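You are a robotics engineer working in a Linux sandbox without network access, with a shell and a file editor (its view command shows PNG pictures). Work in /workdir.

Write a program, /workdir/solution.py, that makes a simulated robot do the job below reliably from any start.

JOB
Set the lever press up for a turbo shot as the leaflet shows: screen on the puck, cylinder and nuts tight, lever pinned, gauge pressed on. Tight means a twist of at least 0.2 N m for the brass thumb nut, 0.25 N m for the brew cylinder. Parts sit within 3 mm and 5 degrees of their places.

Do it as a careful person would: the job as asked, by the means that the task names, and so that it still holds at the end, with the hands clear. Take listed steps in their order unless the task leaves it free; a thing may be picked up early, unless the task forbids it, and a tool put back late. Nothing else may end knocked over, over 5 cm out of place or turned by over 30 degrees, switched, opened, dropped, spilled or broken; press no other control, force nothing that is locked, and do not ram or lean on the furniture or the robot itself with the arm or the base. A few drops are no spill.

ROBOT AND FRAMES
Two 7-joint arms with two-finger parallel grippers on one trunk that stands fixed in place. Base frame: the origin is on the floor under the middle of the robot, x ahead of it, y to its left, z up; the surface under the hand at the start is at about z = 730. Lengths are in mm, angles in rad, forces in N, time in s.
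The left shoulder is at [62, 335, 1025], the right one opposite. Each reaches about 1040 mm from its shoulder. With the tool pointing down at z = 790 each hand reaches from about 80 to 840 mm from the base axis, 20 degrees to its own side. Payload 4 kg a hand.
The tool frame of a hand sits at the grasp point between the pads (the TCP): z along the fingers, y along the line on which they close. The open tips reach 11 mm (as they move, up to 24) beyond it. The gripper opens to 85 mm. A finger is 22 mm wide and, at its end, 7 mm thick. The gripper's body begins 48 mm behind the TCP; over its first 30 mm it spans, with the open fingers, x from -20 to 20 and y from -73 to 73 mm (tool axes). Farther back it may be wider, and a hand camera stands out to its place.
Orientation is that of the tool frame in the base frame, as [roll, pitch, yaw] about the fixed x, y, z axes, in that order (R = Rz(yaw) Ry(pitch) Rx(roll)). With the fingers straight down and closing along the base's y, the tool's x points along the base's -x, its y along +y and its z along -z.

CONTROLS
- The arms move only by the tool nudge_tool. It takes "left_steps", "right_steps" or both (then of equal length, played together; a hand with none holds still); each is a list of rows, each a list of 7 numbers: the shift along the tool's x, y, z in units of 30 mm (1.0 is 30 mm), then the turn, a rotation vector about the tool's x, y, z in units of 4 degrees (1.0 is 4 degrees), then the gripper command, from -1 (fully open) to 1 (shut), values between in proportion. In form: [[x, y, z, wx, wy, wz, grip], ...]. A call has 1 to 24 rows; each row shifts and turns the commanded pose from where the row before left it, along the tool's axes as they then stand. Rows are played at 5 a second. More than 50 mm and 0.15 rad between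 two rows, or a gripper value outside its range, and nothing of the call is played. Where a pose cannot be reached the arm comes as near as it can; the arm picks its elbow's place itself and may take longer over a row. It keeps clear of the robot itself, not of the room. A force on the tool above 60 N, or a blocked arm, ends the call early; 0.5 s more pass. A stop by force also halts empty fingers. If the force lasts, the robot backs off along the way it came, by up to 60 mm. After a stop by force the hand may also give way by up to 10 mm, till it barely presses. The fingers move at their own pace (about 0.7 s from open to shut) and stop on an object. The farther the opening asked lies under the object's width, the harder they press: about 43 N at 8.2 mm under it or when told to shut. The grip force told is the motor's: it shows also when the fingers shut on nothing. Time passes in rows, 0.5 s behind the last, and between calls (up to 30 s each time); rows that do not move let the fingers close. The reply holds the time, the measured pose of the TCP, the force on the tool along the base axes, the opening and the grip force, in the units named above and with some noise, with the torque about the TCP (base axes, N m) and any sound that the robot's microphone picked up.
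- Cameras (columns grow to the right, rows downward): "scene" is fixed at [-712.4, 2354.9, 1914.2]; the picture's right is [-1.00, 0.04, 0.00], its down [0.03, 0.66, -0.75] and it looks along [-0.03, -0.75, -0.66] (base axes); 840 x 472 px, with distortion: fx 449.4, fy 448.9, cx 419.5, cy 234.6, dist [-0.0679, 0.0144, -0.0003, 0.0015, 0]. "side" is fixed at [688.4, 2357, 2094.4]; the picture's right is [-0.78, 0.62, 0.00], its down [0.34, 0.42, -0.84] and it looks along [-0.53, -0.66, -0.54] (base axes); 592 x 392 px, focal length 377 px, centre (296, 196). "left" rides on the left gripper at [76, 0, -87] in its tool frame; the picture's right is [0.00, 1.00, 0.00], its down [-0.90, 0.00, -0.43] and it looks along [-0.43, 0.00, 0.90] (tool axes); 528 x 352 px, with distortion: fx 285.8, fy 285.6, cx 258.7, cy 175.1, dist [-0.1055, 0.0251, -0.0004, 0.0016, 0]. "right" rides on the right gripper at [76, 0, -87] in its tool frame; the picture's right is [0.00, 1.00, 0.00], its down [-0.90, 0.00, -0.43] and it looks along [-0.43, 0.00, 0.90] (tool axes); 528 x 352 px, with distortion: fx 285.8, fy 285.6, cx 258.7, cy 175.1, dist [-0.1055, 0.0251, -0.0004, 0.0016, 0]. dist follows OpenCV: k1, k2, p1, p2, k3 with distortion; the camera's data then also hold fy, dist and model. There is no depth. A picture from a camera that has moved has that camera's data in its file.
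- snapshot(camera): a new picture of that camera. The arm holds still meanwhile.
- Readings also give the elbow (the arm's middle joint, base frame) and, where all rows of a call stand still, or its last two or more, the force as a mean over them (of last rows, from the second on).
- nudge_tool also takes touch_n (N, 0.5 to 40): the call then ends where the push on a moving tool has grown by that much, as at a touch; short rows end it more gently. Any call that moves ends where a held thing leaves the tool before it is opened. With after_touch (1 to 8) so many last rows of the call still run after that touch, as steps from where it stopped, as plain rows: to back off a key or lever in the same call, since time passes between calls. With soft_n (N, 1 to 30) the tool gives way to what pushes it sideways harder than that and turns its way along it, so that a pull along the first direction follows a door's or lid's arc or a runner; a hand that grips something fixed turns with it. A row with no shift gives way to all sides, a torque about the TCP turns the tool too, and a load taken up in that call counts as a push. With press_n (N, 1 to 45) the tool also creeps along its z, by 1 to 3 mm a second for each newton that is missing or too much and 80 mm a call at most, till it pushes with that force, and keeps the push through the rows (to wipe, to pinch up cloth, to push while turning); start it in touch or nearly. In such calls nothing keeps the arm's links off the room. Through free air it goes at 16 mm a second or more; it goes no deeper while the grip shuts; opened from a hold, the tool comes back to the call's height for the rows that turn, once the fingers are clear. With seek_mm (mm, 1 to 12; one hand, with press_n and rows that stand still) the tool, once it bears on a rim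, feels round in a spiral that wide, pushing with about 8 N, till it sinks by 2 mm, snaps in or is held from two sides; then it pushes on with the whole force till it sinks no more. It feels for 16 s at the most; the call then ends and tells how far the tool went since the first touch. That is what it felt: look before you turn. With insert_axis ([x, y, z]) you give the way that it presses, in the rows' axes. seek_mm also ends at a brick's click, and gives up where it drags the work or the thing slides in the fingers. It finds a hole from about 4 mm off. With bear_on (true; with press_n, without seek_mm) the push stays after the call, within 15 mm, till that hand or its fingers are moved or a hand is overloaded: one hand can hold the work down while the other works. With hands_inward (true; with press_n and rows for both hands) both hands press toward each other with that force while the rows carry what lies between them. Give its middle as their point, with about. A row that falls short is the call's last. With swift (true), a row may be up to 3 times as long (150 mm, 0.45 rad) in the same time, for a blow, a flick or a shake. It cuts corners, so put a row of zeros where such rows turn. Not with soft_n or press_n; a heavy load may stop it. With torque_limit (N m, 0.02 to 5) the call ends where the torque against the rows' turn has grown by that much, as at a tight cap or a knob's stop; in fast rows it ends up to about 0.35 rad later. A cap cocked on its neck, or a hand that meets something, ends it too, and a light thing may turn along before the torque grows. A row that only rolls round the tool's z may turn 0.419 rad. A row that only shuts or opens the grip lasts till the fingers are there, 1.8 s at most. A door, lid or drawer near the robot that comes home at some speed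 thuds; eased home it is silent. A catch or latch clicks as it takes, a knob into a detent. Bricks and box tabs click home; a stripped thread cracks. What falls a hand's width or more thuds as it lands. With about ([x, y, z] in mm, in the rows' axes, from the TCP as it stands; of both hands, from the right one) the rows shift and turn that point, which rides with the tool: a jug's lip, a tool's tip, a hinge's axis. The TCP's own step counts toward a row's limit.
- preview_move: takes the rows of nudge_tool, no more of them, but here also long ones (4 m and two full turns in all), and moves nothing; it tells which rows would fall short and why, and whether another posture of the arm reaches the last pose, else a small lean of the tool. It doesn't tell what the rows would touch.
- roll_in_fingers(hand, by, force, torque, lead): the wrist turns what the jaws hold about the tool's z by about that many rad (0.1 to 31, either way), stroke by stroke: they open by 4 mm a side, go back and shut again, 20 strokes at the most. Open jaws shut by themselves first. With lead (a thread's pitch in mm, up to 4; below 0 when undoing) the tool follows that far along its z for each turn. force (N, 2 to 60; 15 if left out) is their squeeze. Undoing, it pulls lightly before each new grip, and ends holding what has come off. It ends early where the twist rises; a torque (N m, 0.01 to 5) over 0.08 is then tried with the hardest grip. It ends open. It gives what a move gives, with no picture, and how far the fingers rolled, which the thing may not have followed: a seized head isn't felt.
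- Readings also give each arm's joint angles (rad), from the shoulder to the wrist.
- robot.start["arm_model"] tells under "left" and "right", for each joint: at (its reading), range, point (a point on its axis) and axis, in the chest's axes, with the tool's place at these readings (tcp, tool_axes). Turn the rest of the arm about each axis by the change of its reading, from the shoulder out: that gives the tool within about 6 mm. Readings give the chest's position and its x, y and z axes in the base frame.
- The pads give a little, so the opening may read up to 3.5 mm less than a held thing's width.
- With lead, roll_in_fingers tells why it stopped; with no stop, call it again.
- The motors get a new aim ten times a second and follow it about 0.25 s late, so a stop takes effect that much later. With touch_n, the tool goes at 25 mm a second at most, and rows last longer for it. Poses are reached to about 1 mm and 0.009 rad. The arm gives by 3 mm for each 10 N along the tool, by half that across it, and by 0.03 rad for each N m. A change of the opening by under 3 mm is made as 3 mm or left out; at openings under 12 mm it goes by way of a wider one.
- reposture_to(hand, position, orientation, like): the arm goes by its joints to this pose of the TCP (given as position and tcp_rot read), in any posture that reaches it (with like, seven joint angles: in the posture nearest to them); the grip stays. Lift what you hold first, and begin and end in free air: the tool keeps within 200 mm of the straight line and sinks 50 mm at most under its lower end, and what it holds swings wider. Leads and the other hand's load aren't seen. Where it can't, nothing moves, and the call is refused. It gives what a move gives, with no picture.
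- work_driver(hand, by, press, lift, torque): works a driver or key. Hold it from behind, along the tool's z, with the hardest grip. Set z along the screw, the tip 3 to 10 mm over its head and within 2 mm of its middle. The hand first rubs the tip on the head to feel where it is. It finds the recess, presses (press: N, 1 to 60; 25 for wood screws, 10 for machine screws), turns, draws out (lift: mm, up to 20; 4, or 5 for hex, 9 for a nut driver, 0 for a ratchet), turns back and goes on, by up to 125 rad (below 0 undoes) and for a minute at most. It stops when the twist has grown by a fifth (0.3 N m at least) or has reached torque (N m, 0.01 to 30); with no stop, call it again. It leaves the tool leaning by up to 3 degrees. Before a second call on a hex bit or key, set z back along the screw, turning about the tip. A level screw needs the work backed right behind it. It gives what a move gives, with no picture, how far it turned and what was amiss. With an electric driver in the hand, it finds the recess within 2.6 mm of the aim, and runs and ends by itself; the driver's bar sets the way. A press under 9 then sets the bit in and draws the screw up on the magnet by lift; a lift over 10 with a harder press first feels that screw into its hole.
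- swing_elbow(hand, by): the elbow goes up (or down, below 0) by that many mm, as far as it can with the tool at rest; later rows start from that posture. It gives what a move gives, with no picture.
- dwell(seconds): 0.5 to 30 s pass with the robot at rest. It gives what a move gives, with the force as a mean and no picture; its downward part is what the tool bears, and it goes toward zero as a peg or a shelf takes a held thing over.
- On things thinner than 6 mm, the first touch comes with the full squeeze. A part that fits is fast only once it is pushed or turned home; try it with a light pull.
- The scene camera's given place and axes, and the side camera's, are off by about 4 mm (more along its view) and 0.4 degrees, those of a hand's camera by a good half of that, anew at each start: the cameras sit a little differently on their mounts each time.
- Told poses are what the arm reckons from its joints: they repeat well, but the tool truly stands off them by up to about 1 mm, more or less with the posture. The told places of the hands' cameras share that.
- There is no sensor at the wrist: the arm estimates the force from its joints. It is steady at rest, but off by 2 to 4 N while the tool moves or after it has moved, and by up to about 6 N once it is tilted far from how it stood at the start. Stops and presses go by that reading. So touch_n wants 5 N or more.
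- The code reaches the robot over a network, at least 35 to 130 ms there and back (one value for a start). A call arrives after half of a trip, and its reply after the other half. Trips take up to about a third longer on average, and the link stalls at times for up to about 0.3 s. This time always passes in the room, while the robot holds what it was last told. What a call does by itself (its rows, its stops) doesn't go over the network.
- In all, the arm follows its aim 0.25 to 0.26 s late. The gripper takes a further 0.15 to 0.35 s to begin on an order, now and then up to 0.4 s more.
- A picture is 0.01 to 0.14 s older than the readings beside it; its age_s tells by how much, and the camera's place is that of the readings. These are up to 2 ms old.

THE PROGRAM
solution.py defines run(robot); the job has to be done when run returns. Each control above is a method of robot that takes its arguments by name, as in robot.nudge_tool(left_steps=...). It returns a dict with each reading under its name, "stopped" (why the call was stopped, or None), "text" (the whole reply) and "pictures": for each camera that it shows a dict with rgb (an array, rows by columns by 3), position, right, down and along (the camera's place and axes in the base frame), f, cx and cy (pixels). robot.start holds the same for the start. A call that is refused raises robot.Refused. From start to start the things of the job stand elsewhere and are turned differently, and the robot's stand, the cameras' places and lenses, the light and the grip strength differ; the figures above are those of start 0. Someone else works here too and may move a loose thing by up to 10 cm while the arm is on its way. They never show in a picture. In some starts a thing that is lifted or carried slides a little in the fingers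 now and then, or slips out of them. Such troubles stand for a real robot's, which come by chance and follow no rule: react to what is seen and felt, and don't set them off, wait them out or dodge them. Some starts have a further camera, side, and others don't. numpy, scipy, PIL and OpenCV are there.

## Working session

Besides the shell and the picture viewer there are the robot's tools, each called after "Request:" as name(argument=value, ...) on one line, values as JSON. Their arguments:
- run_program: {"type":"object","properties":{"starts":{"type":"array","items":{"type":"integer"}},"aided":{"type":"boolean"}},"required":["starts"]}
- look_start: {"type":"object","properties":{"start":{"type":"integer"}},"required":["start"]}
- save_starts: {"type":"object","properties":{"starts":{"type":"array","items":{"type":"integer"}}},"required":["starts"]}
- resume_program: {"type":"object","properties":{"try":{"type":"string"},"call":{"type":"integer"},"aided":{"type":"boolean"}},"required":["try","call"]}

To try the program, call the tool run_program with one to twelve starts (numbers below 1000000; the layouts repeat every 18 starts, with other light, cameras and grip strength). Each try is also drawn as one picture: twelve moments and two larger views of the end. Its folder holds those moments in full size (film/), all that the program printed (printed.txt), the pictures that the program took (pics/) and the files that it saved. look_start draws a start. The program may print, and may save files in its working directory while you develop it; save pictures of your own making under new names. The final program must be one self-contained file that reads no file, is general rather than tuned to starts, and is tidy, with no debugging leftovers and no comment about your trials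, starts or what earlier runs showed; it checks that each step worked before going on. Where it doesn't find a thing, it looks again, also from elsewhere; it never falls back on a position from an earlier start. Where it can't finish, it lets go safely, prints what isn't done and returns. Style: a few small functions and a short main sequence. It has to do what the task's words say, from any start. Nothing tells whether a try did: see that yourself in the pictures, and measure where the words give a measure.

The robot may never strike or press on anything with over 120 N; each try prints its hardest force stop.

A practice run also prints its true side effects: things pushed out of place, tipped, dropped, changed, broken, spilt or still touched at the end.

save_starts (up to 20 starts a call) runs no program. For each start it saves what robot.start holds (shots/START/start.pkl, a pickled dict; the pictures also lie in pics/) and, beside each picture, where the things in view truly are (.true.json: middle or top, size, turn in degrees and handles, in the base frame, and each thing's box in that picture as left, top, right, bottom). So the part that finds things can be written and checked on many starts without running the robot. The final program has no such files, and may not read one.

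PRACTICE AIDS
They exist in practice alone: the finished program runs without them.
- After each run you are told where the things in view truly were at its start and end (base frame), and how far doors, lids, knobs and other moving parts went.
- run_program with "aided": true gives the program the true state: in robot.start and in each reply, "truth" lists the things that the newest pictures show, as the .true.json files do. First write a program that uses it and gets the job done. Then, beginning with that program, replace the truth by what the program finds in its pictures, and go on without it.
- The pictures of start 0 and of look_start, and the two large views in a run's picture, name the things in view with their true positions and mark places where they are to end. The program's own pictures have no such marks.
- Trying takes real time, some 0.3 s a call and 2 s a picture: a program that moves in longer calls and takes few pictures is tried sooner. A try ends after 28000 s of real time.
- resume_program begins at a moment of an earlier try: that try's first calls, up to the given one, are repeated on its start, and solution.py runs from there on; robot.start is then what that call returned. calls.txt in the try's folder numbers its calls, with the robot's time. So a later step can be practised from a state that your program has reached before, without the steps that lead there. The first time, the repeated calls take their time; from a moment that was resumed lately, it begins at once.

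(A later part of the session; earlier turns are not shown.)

```bash
cd /workdir; ls; wc -l src/*.py dev/*.py; cat src/a_base.py src/b_solid.py
```

```text
dev
pics
runs
shots
solution.py
src
start0
v
    73 src/a_base.py
   145 src/b_solid.py
   123 src/c_parts.py
   137 src/d_hand.py
    70 src/e_cell.py
    80 src/f_grasps.py
   208 src/g_view.py
   178 src/h_search.py
   119 dev/aid.py
    17 dev/an1.py
     9 dev/an2.py
    12 dev/an3.py
    22 dev/an4.py
    19 dev/an5.py
    54 dev/arm0.py
   114 dev/b_solid_old.py
   104 dev/bundle.py
    24 dev/cam.py
     8 dev/camstats.py
    34 dev/close.py
    72 dev/data.py
    43 dev/dims.py
    23 dev/dry.py
    52 dev/geo.py
    53 dev/lib0.py
     4 dev/load.py
    38 dev/models0.py
    17 dev/mont.py
    24 dev/t_search.py
    10 dev/truth_table.py
  1886 total
import collections
import functools
import itertools

import cv2
import numpy as np
from scipy.spatial.transform import Rotation


# ---------------------------------------------------------------- poses (4 x 4, mm)

def at(x=0.0, y=0.0, z=0.0):
    pose = np.eye(4)
    pose[:3, 3] = x, y, z
    return pose


def spun(rotvec):
    pose = np.eye(4)
    pose[:3, :3] = cv2.Rodrigues(np.asarray(rotvec, float))[0]
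    return pose


def rx(deg):
    return spun([np.radians(deg), 0, 0])


def ry(deg):
    return spun([0, np.radians(deg), 0])


def rz(deg):
    return spun([0, 0, np.radians(deg)])


def inv(pose):
    return np.linalg.inv(pose)


def apply(pose, points):
    return points @ pose[:3, :3].T + pose[:3, 3]


def unit(v):
    return v / np.maximum(np.linalg.norm(v, axis=-1, keepdims=True), 1e-9)


def rotvec(pose):
    return Rotation.from_matrix(pose[:3, :3]).as_rotvec()


def gap(a, b):
    """Distance (mm) and angle (degrees) between two poses."""
    return np.linalg.norm(a[:3, 3] - b[:3, 3]), np.degrees(np.linalg.norm(rotvec(inv(a) @ b)))


def between(a, b, share, extra_turns=0):
    """The pose part way from a to b, with whole turns about the vertical added."""
    pose = rz(360 * extra_turns * share) @ a @ spun(rotvec(inv(a) @ b) * share)
    pose[:3, 3] = a[:3, 3] + share * (b[:3, 3] - a[:3, 3])
    return pose


def raised(pose, mm):
    return at(z=mm) @ pose


def heading(pose):
    return np.degrees(np.arctan2(pose[1, 0], pose[0, 0]))


def tilt(pose):
    return np.degrees(np.arccos(np.clip(pose[2, 2], -1, 1)))


# ---------------------------------------------------------------- solids

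class Solid:
    """An upright prism over a rounded rectangle or a circle, perhaps bored or tapered."""

    def __init__(self, paint, half, corner, lo, hi, frame=None, bore=0.0, taper=0.0, edges="lsh"):
        self.paint, self.corner, self.lo, self.hi = paint, corner, lo, hi
        self.core = np.array(half, float) - corner
        self.frame = np.eye(4) if frame is None else frame
        self.local = inv(self.frame)
        self.bore, self.taper, self.edges = bore, taper, edges
        self.rim, self.outward = self.perimeter()

    def perimeter(self, spacing=2.5):
        points, normals = [], []
        arc = int(np.ceil(max(self.corner * np.pi / 2 / spacing, 3) - 0.3)) if self.corner else 0
        for quarter in range(4):
            turn = rz(90 * quarter)[:2, :2]
            a, b = self.core if quarter % 2 == 0 else self.core[::-1]
            side = int(np.ceil(2 * b / spacing - 0.3))
            for share in (np.arange(side) + 0.5) / max(side, 1):
                points.append(turn @ [a + self.corner, b * (2 * share - 1)])
                normals.append(turn[:, 0])
            for angle in (np.arange(arc) + 0.5) / max(arc, 1) * np.pi / 2:
                normals.append(turn @ [np.cos(angle), np.sin(angle)])
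                points.append(turn @ [a, b] + self.corner * normals[-1])
        return np.array(points), np.array(normals)

    def ring(self, z):
        flat = self.rim + self.outward * self.taper * (z - self.lo)
        return np.c_[flat, np.full(len(flat), z)]

    def distance(self, points):
        p = apply(self.local, points)
        u, v = np.abs(p[..., 0]) - self.core[0], np.abs(p[..., 1]) - self.core[1]
        across = np.hypot(np.maximum(u, 0), np.maximum(v, 0)) + np.minimum(np.maximum(u, v), 0)
        across -= self.corner + self.taper * (np.clip(p[..., 2], self.lo, self.hi) - self.lo)
        if self.bore:
            across = np.maximum(across, self.bore - np.hypot(p[..., 0], p[..., 1]))
        along = np.maximum(self.lo - p[..., 2], p[..., 2] - self.hi)
        outside = np.hypot(np.maximum(across, 0), np.maximum(along, 0))
        return outside + np.minimum(np.maximum(across, along), 0)

    def depth_crossed(self, points, eye):
        """How far the line of sight from each point to the eye runs inside the solid."""
        p = apply(self.local, points)
        way = apply(self.local, eye) - p + 1e-7
        half = self.core + self.corner - 0.1
        a, b = ([*-half, self.lo + 0.1] - p) / way, ([*half, self.hi - 0.1] - p) / way
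        flat = (way[:, :2] ** 2).sum(axis=1)
        nearest = -(p[:, :2] * way[:, :2]).sum(axis=1) / flat
        miss = ((p[:, :2] + nearest[:, None] * way[:, :2]) ** 2).sum(axis=1)
        outer, inner = (np.sqrt(np.maximum(radius**2 - miss, 0) / flat)
                        for radius in (np.hypot(*self.core) + self.corner - 0.1, self.bore * 1.02))
        enter = np.maximum(np.minimum(a, b).max(axis=1).clip(0), nearest - outer)
        leave = np.minimum(np.maximum(a, b).min(axis=1).clip(None, 1), nearest + outer)
        hollow = np.minimum(leave, nearest + inner) - np.maximum(enter, nearest - inner)
        return (leave - enter - hollow.clip(0)) * np.linalg.norm(way, axis=1)

    def outline(self, eye):
        """Points and directions of the low rim (l), sides (s), high rim (h) and bore, seen from eye."""
        eye = apply(self.local, eye)
        around = np.c_[-self.outward[:, 1], self.outward[:, 0], np.zeros(len(self.rim))]
        points, tangents = [np.zeros((0, 3))], [np.zeros((0, 3))]
        for mark, z in (("l", self.lo), ("h", self.hi)):
            if mark in self.edges:
                points.append(self.ring(z))
                tangents.append(around)
            if self.bore and mark.upper() in self.edges:
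                some = slice(None, None, 1 if self.bore > 10 else 2)
                points.append(np.c_[self.outward * self.bore, np.full(len(around), z)][some])
                tangents.append(around[some])
        if "s" in self.edges:
            count = int(np.ceil((self.hi - self.lo) / 2.5 - 0.3)) or 1
            z = self.lo + (self.hi - self.lo) * (np.arange(count) + 0.5) / count
            radius = self.corner + self.taper * (z - self.lo)
            radius_at_eye = self.corner + self.taper * (eye[2] - self.lo)
            for signs, turn in itertools.product(((1, 1), (1, -1), (-1, 1), (-1, -1)), (1, -1)):
                to_eye = eye[:2] - self.core * signs
                cosine = radius_at_eye / max(np.linalg.norm(to_eye), 1e-6)
                angle = np.arctan2(to_eye[1], to_eye[0]) + turn * np.arccos(np.clip(cosine, -1, 1))
                normal = np.array([np.cos(angle), np.sin(angle)])
                if abs(cosine) < 0.95 and (normal * signs >= 0).all():
                    points.append(np.c_[self.core * signs + radius[:, None] * normal, z])
                    tangents.append(np.tile([*(normal * self.taper), 1], (count, 1)))
        return apply(self.frame, np.vstack(points)), np.vstack(tangents) @ self.frame[:3, :3].T

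    def skin(self, spacing):
        """Evenly spread points of the surface, with their normals."""
        step = max(1, round(spacing / 2.5))
        rings = max(1, round((self.hi - self.lo) / spacing))
        walls = [self.lo + (self.hi - self.lo) * (i + 0.5) / rings for i in range(rings)]
        sideways = np.c_[self.outward, np.zeros(len(self.rim))]
        points = [self.ring(z)[i % step::step] for i, z in enumerate(walls)]
        normals = [sideways[i % step::step] for i in range(rings)]
        for z, up in ((self.lo, -1), (self.hi, 1)):
            half = self.core + self.corner + self.taper * (z - self.lo)
            counts = np.maximum(np.round(2 * half / spacing), 1).astype(int)
            axes = [h * ((np.arange(n) + 0.5) / n * 2 - 1) for h, n in zip(half, counts)]
            grid = np.array([(x, y, z) for x in axes[0] for y in axes[1]])
            grid = grid[self.distance(apply(self.frame, grid)) < 1e-6]
            points.append(grid)
            normals.append(np.tile([0, 0, up], (len(grid), 1)))
        return apply(self.frame, np.vstack(points)), np.vstack(normals) @ self.frame[:3, :3].T


class Wire:
    """A line through these corners that shows as an edge, but hides nothing and is in nobody's way."""

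    paint = None

    def __init__(self, *corners):
        points, tangents = [], []
        for a, b in itertools.pairwise(np.array(corners, float)):
            count = int(np.linalg.norm(b - a) / 2 + 0.7)
            points += [a + (b - a) * (i + 0.5) / count for i in range(count)]
            tangents += [unit(b - a)] * count
        self.edge = np.array(points), np.array(tangents)

    def outline(self, eye):
        return self.edge


def disc(paint, radius, lo, hi, frame=None, **more):
    return Solid(paint, (radius, radius), radius, lo, hi, frame, **more)


def block(paint, xs, ys, zs, corner=0.0, **more):
    half = (xs[1] - xs[0]) / 2, (ys[1] - ys[0]) / 2
    return Solid(paint, half, corner, *zs, at(sum(xs) / 2, sum(ys) / 2), **more)


def distance(solids, points):
    return np.min([solid.distance(points) for solid in solids], axis=0)


def hidden(solids, points, eye):
    """Which points have one of the solids between them and the eye."""
    blocked = np.zeros(len(points), bool)
    for solid in solids:
        if solid.paint not in (None, "glass"):
            blocked |= solid.depth_crossed(points, eye) > 0.2
    return blocked
```

```bash
cd /workdir; cat src/c_parts.py src/d_hand.py
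```

```text
# ---------------------------------------------------------------- the parts
# Every part's frame has x to the right, y to the back and z up, as it sits in the finished press.

ALONG_X, ALONG_Y = ry(90), rx(-90)
SIDES = (-1, 1)
ROD_X, ROD_TOP, POST_X, HINGE_Z, NEEDLE = 100, 163, -54, 106, 220

SHAPES = {
    "base": [block("black", (-120, 120), (-78.5, 61.5), (7, 24), 12)]
    + [disc("steel", 3.7, 24, ROD_TOP, at(ROD_X * k), edges="sh") for k in SIDES],
    "scale": [block("steel", (-28.8, 28.8), (-50, 50), (0, 13.4), 7.2),
              block("grey", (-26.8, 26.8), (-22.6, 47), (13.4, 14.8), 5, edges="h"),
              block("black", (-25, 25), (-44, -28.2), (13.4, 13.9), edges="h")],
    "glass": [disc("glass", 19.5, 0, 16, taper=0.48, edges="ls"),
              disc("glass", 27.2, 16, 62.5, taper=-0.085, edges="sh")],
    "pillar": [disc("walnut", 10.7, 0, 110, bore=4.5, edges="lshLH")],
    "bridge": [disc("red", 42.7, 0, 12, bore=31.25, edges="lshH"),
               block("red", (POST_X - 7.7, POST_X + 7.7), (-6.25, 6.25), (12, 101), edges="s"),
               disc("red", 7.3, -6.25, 6.25, at(POST_X, 0, HINGE_Z) @ ALONG_Y, bore=3.5, edges="lshLH")]
    + [block("red", sorted((35 * k, 94 * k)), (-10.8, 10.8), (0, 12), edges="lh") for k in SIDES]
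    + [disc("red", 11.9, 0, 12, at(ROD_X * k), bore=4.55, edges="lshH") for k in SIDES]
    + [block("red", sorted((6.7 * k, 12.9 * k)), (-41, -36), (12, 22.6), edges="sh") for k in SIDES],
    "nut": [disc("brass", 13.6, 0, 13.8, bore=4.1, edges="lshLH")],
    "portafilter": [disc("steel", 30.6, 0, 21, bore=27.6, edges="ls"), disc("steel", 34, 21, 25, bore=27.6),
                    disc("steel", 31.1, 25, 43.5, bore=27.7, edges="shH"),
                    block("steel", (-4.8, 4.8), (-55.5, -31), (26, 35.5), edges="lh"),
                    disc("black", 10.7, -106.5, -55.5, at(z=31.8) @ ALONG_Y),
                    disc("orange", 10.8, -140, -109, at(z=31.8) @ ALONG_Y)],
    "basket": [disc("steel", 26.6, 0, 22.7, bore=25.7, edges="ls"), disc("coffee", 25.6, 0.5, 18, edges=""),
               disc("steel", 29.8, 22.7, 23.6, bore=25.7, edges="hH")],
    "screen": [disc("grey", 24.6, 0, 1.6, edges="h")],
    "cylinder": [disc("steel", 34.6, 0, 11.4), disc("black", 28.6, 11.4, 56, bore=22.7, edges="lshH")],
    "piston": [disc("pale", 22.3, 0, 13.8), disc("steel", 8, 13.8, 52, edges="s"),
               disc("steel", 15.1, 52, 60), disc("steel", 5.5, 60, 85.5, edges="sh")],
    "lever": [block("steel", (85, 99), (-11, 11), (-7, 7)), disc("walnut", 10.9, 99, 201, ALONG_X)]
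    + [block("steel", (5, 85), sorted((7.4 * k, 11.1 * k)), (-6.8, 6.8), edges="lh") for k in SIDES]
    + [disc("steel", 7, *sorted((7.4 * k, 11.1 * k)), ALONG_Y, bore=3.5, edges="lshLH") for k in SIDES],
    "pin": [disc("brass", 7.9, -21, -7, ALONG_Y), disc("steel", 2.9, -7, 21, ALONG_Y, edges="sh")],
    "gauge": [disc("brass", 8.7, 0, 9, bore=5.6, edges="ls"), disc("steel", 19.6, 9, 20.5, edges="ls"),
              disc("pale", 18, 20.5, 22, edges="h")],
    "pads": [Wire((10.1, 42 * k, 10.4), (-9.2, 42 * k, 10.4), (-9.2, 42 * k, -24)) for k in SIDES]
    + [Wire(*((10.1, y * k, z) for y, z in ((45, 10.4), (45, -24.3), (50.2, -24.3), (50.2, 10.4), (42, 10.4))))
       for k in SIDES],
    "board": [block("wood", (-419.5, 419.5), (-159.5, 159.5), (-30, 0), 12, edges="h"),
              disc("rest", 4.8, 0, 7, at(372, 110), edges="h"), disc("rest", 12.5, 0, 11, at(365, -100), edges="")]
    + [Solid("rest", half, 0, 0, height, at(x, y), edges="h") for x, y, half, height in (
        (-353.5, 25.5, (5, 15), 8), (-208.5, 25.5, (5, 15), 8), (140, 122, (5, 15), 12), (295, 122, (5, 15), 9),
        (60, -100.5, (8, 5.5), 12), (60, -126, (8, 6), 2), (175, -128, (8.5, 5.7), 22))],
    "leaflet": [Solid("paper", (216, 1), 0, 0, 90, rx(-31), edges="ls"),
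                Solid("unseen", (222, 25), 0, 0, 320, rx(-31) @ at(0, 26), edges="")],
}
FIXTURES = ("board", "leaflet", "base")
AXES = {"glass": 2, "pillar": 2, "nut": 2, "basket": 2, "screen": 2, "cylinder": 2, "piston": 2, "gauge": 2, "pin": 1}


@functools.cache
def surface(kind, spacing):
    """Points of a part's surface, their normals and their paints."""
    skins = [(*solid.skin(spacing), solid.paint) for solid in SHAPES[kind] if solid.paint]
    return (np.vstack([np.zeros((0, 3))] + [points for points, _, _ in skins]),
            np.vstack([np.zeros((0, 3))] + [normals for _, normals, _ in skins]),
            np.array([paint for points, _, paint in skins for _ in points]))


class Part:
    def __init__(self, kind, pose=None):
        self.kind, self.pose, self.shape = kind, pose, SHAPES[kind]
        self.seat = self.last_seen = None
        self.solids = [solid for solid in self.shape if solid.paint]
        self.points = surface(kind, 5)[0]
        self.box = self.points.min(axis=0, initial=0) - 3, self.points.max(axis=0, initial=0) + 3
        self.middle, self.size = np.mean(self.box, axis=0), np.linalg.norm(self.box[1] - self.box[0])

    @property
    def frame(self):
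        """The part's axes, through its middle."""
        return self.pose @ at(*self.middle)

    def play(self, mm):
        """The shifts and turns along the part's axes that move its surface by about so much."""
        half = (self.box[1] - self.box[0]) / 2
        turns = np.degrees(1.3 * mm / np.sqrt(half @ half - half**2))
        if self.kind in AXES:
            turns[AXES[self.kind]] = 1e-3
        return np.r_[mm * np.where(half > 4 * np.median(half), 3, 1), turns]

    def lose(self):
        self.last_seen, self.pose, self.seat = self.frame[:2, 3], None, None

    def foot(self, pose):
        """The height at which the part stands in this pose."""
        return pose[2, 3] if self.kind in FIXTURES else apply(pose, self.points)[:, 2].min()

    def clearance(self, points, enough):
        """The least distance of these points from the part, if that is under enough."""
        p = apply(inv(self.pose), points)
        p = p[((p > self.box[0] - enough) & (p < self.box[1] + enough)).all(axis=1)]
        return min(distance(self.solids, p).min(), enough) if len(p) else enough

    def hides(self, points, eye):
        way = eye - points
        to_middle = apply(self.pose, self.middle) - points
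        share = ((to_middle * way).sum(axis=1) / (way * way).sum(axis=1)).clip(0, 1)
        near = np.linalg.norm(to_middle - share[:, None] * way, axis=1) < self.size / 2
        if near.any():
            local = inv(self.pose)
            near[near] = hidden(self.solids, apply(local, points[near]), apply(local, eye))
        return near

    def outline(self, eye):
        """Points of the part's edges as seen from eye, hidden or not, and the edges' directions."""
        points, tangents = zip(*(solid.outline(apply(inv(self.pose), eye)) for solid in self.shape))
        return apply(self.pose, np.vstack(points)), np.vstack(tangents) @ self.pose[:3, :3].T

    def patches(self, eye):
        """Points that face the eye, and their paints; steel that mirrors the table is left out."""
        points, normals, paints = surface(self.kind, 3 if self.size < 80 else 5 if self.size < 500 else 10)
        points, normals = apply(self.pose, points), normals @ self.pose[:3, :3].T
        facing = (unit(eye - points) * normals).sum(axis=1) > 0.3
        facing &= (paints != "unseen") & ((paints != "steel") | (normals[:, 2] > 0.7))
        return points[facing], paints[facing]


# ---------------------------------------------------------------- the arms

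DOWN = ry(180)
TABLE_Z = 730


class Trouble(Exception):
    """A step did not work out."""


def tip(width):
    """How far the fingertips reach beyond the TCP."""
    return np.interp(width, [0, 15, 30, 45, 58, 72, 85], [23.9, 24.2, 23.5, 21.7, 19.2, 15.4, 10.6])


def fingers(width):
    end, y, solids = tip(width), width / 2, []
    for k in SIDES:
        solids += [block("hand", (-11, 11), sorted((k * y, k * (y + 7))), (end - 38, end)),
                   block("hand", (-8, 8), sorted((k * (y + 7), k * (y + 14))), (end - 38, end - 4)),
                   block("hand", (-19.5, 19.5), sorted((k * (y + 2), k * (y + 31))), (end - 62, end - 35))]
    return solids


WRIST = [block("hand", (-21, 21), (-73, 73), (-95, -48)), disc("hand", 42, -150, -88),
         block("hand", (-59, -30), (-18, 18), (-124, -78)), block("hand", (30, 102), (-18, 18), (-138, -76)),
         block("hand", (33, 77), (-52, 52), (-164, -136)), disc("hand", 52, -350, -150)]
WRIST_POINTS = np.vstack([solid.skin(10 if solid.lo > -200 else 20)[0] for solid in WRIST])


@functools.cache
def finger_points(width):
    return np.vstack([solid.skin(5)[0] for solid in fingers(width)])


def signed_angle(a, b, axis):
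    return np.arctan2(np.cross(a, b) @ axis, a @ b)


class Hand:
    """One arm: its readings, the pose it was last sent to, and what it holds."""

    def __init__(self, robot, side):
        self.robot, self.side, self.sign = robot, side, 1 if side == "left" else -1
        self.reading = robot.start
        model = robot.start["arm_model"][side]
        joints = np.array(model["point"])
        self.shoulder = np.array([*joints[0, :2], joints[1, 2]]) + robot.start["chest position"]
        self.links = np.linalg.norm(np.diff([*joints[1::2], model["tcp"]], axis=0), axis=1)
        self.aim, self.width = self.pose, 85.0
        self.load = self.hold = None
        self.mount = MOUNT

    def __getitem__(self, name):
        return np.array(self.reading[f"{self.side}_{name}"])

    @property
    def pose(self):
        pose = at(*self["position"])
        pose[:3, :3] = Rotation.from_euler("xyz", self["tcp_rot"]).as_matrix()
        return pose

    def posture(self, pose):
        """The wrist's distance from the shoulder, and the elbow-up joint angles for a tool pose."""
        upper, fore, last = self.links
        wrist = pose[:3, 3] - last * pose[:3, 2] - self.shoulder
        span = np.linalg.norm(wrist)
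        d = np.clip(span, abs(upper - fore) + 1, upper + fore - 1)
        turn = np.arctan2(wrist[1], wrist[0])
        lift = np.arccos(wrist[2] / span) - np.arccos((upper**2 + d**2 - fore**2) / (2 * upper * d))
        bend = np.pi - np.arccos((upper**2 + fore**2 - d**2) / (2 * upper * fore))
        arm = spun([0, 0, turn]) @ spun([0, lift + bend, 0])
        hinge = unit(np.cross(arm[:3, 2], pose[:3, 2]))
        return span, np.array([-self.sign * turn, lift, 0, bend,
                               self.sign * signed_angle(arm[:3, 1], hinge, arm[:3, 2]),
                               np.arccos(np.clip(arm[:3, 2] @ pose[:3, 2], -1, 1)),
                               self.sign * signed_angle(-hinge, pose[:3, 1], pose[:3, 2])])

    def ease(self, pose):
        """How comfortably the arm reaches a pose: 1 or more is easy, below 0 is out of reach."""
        span, q = self.posture(pose)
        return min((722 - span) / 40, (span - 246) / 30, (1.98 - q[5]) / 0.2, (q[5] - 0.08) / 0.15,
                   (2.95 - abs(q[6])) / 0.5, (2.2 - abs(q[4])) / 0.4, (2.4 - abs(q[0])) / 0.4)

    def call(self, control, **arguments):
        self.reading = getattr(self.robot, control)(**arguments)
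        return self.reading["stopped"]

    def follow(self, poses, widths=None, **options):
        """Sends the tool through the poses, a row each; returns why it was stopped, or None."""
        steps = list(zip(poses, widths or [self.width] * len(poses)))
        for first in range(0, len(steps), 24):
            rows = []
            for pose, self.width in steps[first:first + 24]:
                step, self.aim = inv(self.aim) @ pose, pose
                rows.append([*map(float, step[:3, 3] / 30), *map(float, np.degrees(rotvec(step)) / 4),
                             float(np.clip(1 - 2 * self.width / 85, -1, 1))])
            stopped = self.call("nudge_tool", **{f"{self.side}_steps": rows}, **options)
            led = stopped or "press_n" in options or "soft_n" in options or gap(self.aim, self.pose)[0] > 12
            self.aim = between(self.aim, self.pose, 1 if led else 0.5)
            if stopped:
                return stopped
        return None

    def slide(self, goal, pace=25, **options):
        return self.follow(line(self.aim, goal, pace), **options)

    def grip(self, width):
        self.follow([self.aim], [width])
        return float(self["opening"])

    def reposture(self, pose):
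        self.call("reposture_to", hand=self.side, position=pose[:3, 3].tolist(),
                  orientation=Rotation.from_matrix(pose[:3, :3]).as_euler("xyz").tolist(),
                  like=self.posture(pose)[1].tolist())
        self.aim = self.pose

    def route(self, a, b, pace):
        """The straight way between two poses on which the wrist stays within its range, or None."""
        for extra_turns in (0, 1, -1):
            poses = line(a, b, pace, extra_turns)
            rolls = [self.posture(pose)[1][6] for pose in [a] + poses]
            if np.abs(np.diff(rolls)).max() < 1:
                return poses if min(map(self.ease, poses)) >= min(self.ease(a), self.ease(b), 0) - 1e-6 else None
        return None


def line(a, b, pace, extra_turns=0):
    """Poses from a to b, at most pace mm and 8 degrees apart."""
    turned = rotvec(b @ inv(a))
    degrees = np.degrees(np.linalg.norm(turned + [0, 0, 2 * np.pi * extra_turns]))
    if extra_turns:
        degrees += np.degrees(np.linalg.norm(turned[:2]))
    count = int(max(gap(a, b)[0] / pace, degrees / 8)) + 1
    return [between(a, b, (i + 1) / count, extra_turns) for i in range(count)]
```

```bash
cd /workdir; cat src/e_cell.py src/f_grasps.py
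```

```text
# ---------------------------------------------------------------- moving among the parts

class Cell:
    """The robot's two hands and all that is known of the things around them."""

    def __init__(self, robot):
        self.robot = robot
        self.hands = [Hand(robot, "left"), Hand(robot, "right")]
        self.parts = []

    def other(self, hand):
        return self.hands[hand is self.hands[0]]

    def clearance(self, hand, poses, width=None, ignore=(), load=None, enough=25.0):
        """The room left around the hand, and a load given as (part, hold), at these tool poses."""
        own = [finger_points(round(float(hand["opening"]) if width is None else width)), WRIST_POINTS]
        if load:
            own.append(apply(load[1], load[0].points))
        own = np.vstack(own)
        points = np.vstack([apply(pose, own) for pose in poses])
        room = min(points[:, 2].min() - TABLE_Z, enough)
        other = self.other(hand)
        near = apply(inv(other.pose), points)
        near = near[np.hypot(near[:, 0], near[:, 1]) < 140]
        if len(near):
            room = min(room, distance(WRIST + fingers(float(other["opening"])), near).min() - 3)
        points = points[points[:, 2] < TABLE_Z + 340]
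        for part in self.parts:
            if part.pose is not None and part is not hand.load and part not in ignore:
                room = min(room, part.clearance(points, enough))
        return room

    def way(self, hand, goal, pace):
        """A way to the goal that keeps clear of everything, low where it can be."""
        start, load = hand.aim, hand.load and (hand.load, hand.hold)
        rooms = [self.clearance(hand, [pose], load=load) for pose in (start, goal)]
        if rooms[1] < 0.5:
            raise Trouble(f"the {hand.side} hand has no room at its goal")
        need = min(15, min(rooms) - 1.5)
        random = np.random.default_rng(0)
        detours = [[start, goal]]
        for rise in range(0, 330, 40):
            z = max(start[2, 3], goal[2, 3]) + rise
            detours.append([start, raised(start, z - start[2, 3]), raised(goal, z - goal[2, 3]), goal])
        for _ in range(60):
            z = max(start[2, 3], goal[2, 3]) + random.uniform(0, 250)
            middle = at(*random.uniform((300, -250), (520, 250)) + [0, 150 * hand.sign], z)
            middle = middle @ rz(random.uniform(0, 360)) @ DOWN
            ends = [raised(pose, (z - pose[2, 3]) * random.uniform(0, 1)) for pose in (start, goal)]
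            detours.append([start, ends[0], middle, ends[1], goal])
        for corners in detours:
            if min(map(hand.ease, corners[1:-1]), default=0) < 0:
                continue
            legs = [hand.route(a, b, pace) for a, b in itertools.pairwise(corners) if max(gap(a, b)) > 1e-3]
            if all(legs):
                checks = [between(a, b, share) for a, b in itertools.pairwise(sum(legs, [start]))
                          for share in (0.5, 1)]
                if all(self.clearance(hand, checks[i::4] or [goal], load=load) >= need for i in range(4)):
                    return sum((leg + leg[-1:] for leg in legs), [])[:-1]
        raise Trouble(f"the {hand.side} hand finds no free way")

    def travel(self, hand, goal):
        stopped = hand.follow(self.way(hand, goal, 32 if hand.load else 45))
        if stopped or gap(hand.pose, goal)[0] > 5:
            raise Trouble(f"the {hand.side} hand did not arrive ({stopped})")

    def park(self, hand):
        self.travel(hand, at(330, 560 * hand.sign, 1080) @ rz(180) @ DOWN)


# ---------------------------------------------------------------- choosing a hand and a grasp

Grasp = collections.namedtuple("Grasp", "pose width opening cost")
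Plan = collections.namedtuple("Plan", "cost hand grasp taken placed")

SPINS = [rz(angle) for angle in range(0, 360, 15)]
ALIKE = {"pillar": SPINS + [at(z=110) @ rx(180) @ spin for spin in SPINS],
         "nut": SPINS + [at(z=14) @ rx(180) @ spin for spin in SPINS],
         "screen": SPINS + [at(z=2) @ rx(180) @ spin for spin in SPINS],
         "glass": SPINS, "basket": SPINS, "cylinder": SPINS, "piston": SPINS,
         "pin": [ry(angle) for angle in range(0, 360, 15)], "lever": [at(), rx(180)]}


def grasps(point, depth, width, turns=(0,), leans=(0,), spare=14, cost=0.0):
    """Grasps with the fingertips some way past a point, leaning about the line on which they close."""
    return [Grasp(at(*point) @ rz(turn) @ ry(lean) @ DOWN @ at(z=depth - tip(width)),
                  width, min(width + spare, 85), cost + abs(lean) / 60)
            for turn in turns for lean in leans]


LEANS, SLIGHT, ACROSS = (0, 15, -15, 30, -30), (0, 8, -8, 16, -16), (90, -90)
GRASPS = {
    "scale": grasps((0, 0, 12), 8, 58, ACROSS, LEANS),
    "glass": grasps((0, 0, 40), 18, 53, leans=LEANS),
    "pillar": grasps((0, 0, 96), 18, 21, leans=LEANS, spare=16),
    "bridge": grasps((POST_X, 0, 98), 18, 16, ACROSS, LEANS, spare=16),
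    "nut": grasps((0, 0, 7), 5, 27.5),
    "portafilter": grasps((0, -68, 31), 16, 21, ACROSS, LEANS),
    "basket": grasps((0, 0, 22), 9, 59.3, leans=SLIGHT, spare=12),
    "screen": grasps((0, 0, 1), 4, 49, leans=SLIGHT, spare=12),
    "cylinder": grasps((0, 0, 48), 16, 57.4, leans=SLIGHT, spare=12),
    "piston": grasps((0, 0, 76), 15, 10, spare=16),
    "lever": grasps((90, 0, 0), 9, 22, (0, 180), LEANS),
    "pin": grasps((0, -18, 0), 6, 15.6, ACROSS, (0,)),
    "gauge": grasps((0, 0, 16), 9, 39, range(0, 360, 15)),
}


def awkwardness(hand, poses):
    """How hard a run of tool poses is on the arm, or None if it cannot do them."""
    if max(tilt(pose @ DOWN) for pose in poses) > 100:
        return None
    ease = min(map(hand.ease, poses))
    rolls = np.array([hand.posture(pose)[1][6] for pose in poses])
    if ease < 0 or np.abs(np.diff(rolls)).max() > 2:
        return None
    return 2 * max(1 - ease, 0) + 0.15 * abs(rolls.mean()) + tilt(poses[0] @ DOWN) / 90


def best_pose(cell, hand, part, grasp, choices, limit, **room):
    """Of several runs of poses for a part, the one that suits this hand and grasp best, with its cost."""
    runs = [[pose @ grasp.pose for pose in poses] for poses in choices]
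    runs = [[*poses, poses[0] @ at(z=-30)] for poses in runs]
    rated = [(awkwardness(hand, poses), i) for i, poses in enumerate(runs)]
    best = limit, None
    for cost, i in sorted(pair for pair in rated if pair[0] is not None):
        if cost >= best[0]:
            break
        clear = cell.clearance(hand, runs[i], grasp.opening, ignore=[part], enough=8, **room)
        if clear > 0.5 and cost + (8 - clear) / 3 < best[0]:
            best = cost + (8 - clear) / 3, choices[i][0]
    return best


def choose(cell, part, places, hands=None, styles=None):
    """The best way to take a part and bring it through its places, of which the last-reached comes first."""
    alike = ALIKE.get(part.kind, [at()])
    best = Plan(np.inf, None, None, None, None)
    for grasp in sorted(styles or GRASPS[part.kind], key=lambda grasp: grasp.cost):
        for hand in hands or cell.hands:
            cost = grasp.cost
            extra, taken = best_pose(cell, hand, part, grasp, [[part.pose @ s] for s in alike], best.cost - cost)
            if taken is not None:
                choices = [[place @ s for place in places] for s in alike]
                more, placed = best_pose(cell, hand, part, grasp, choices, best.cost - cost - extra)
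                if placed is not None:
                    best = Plan(cost + extra + more, hand, grasp, taken, placed)
    return best if best.hand else None
```

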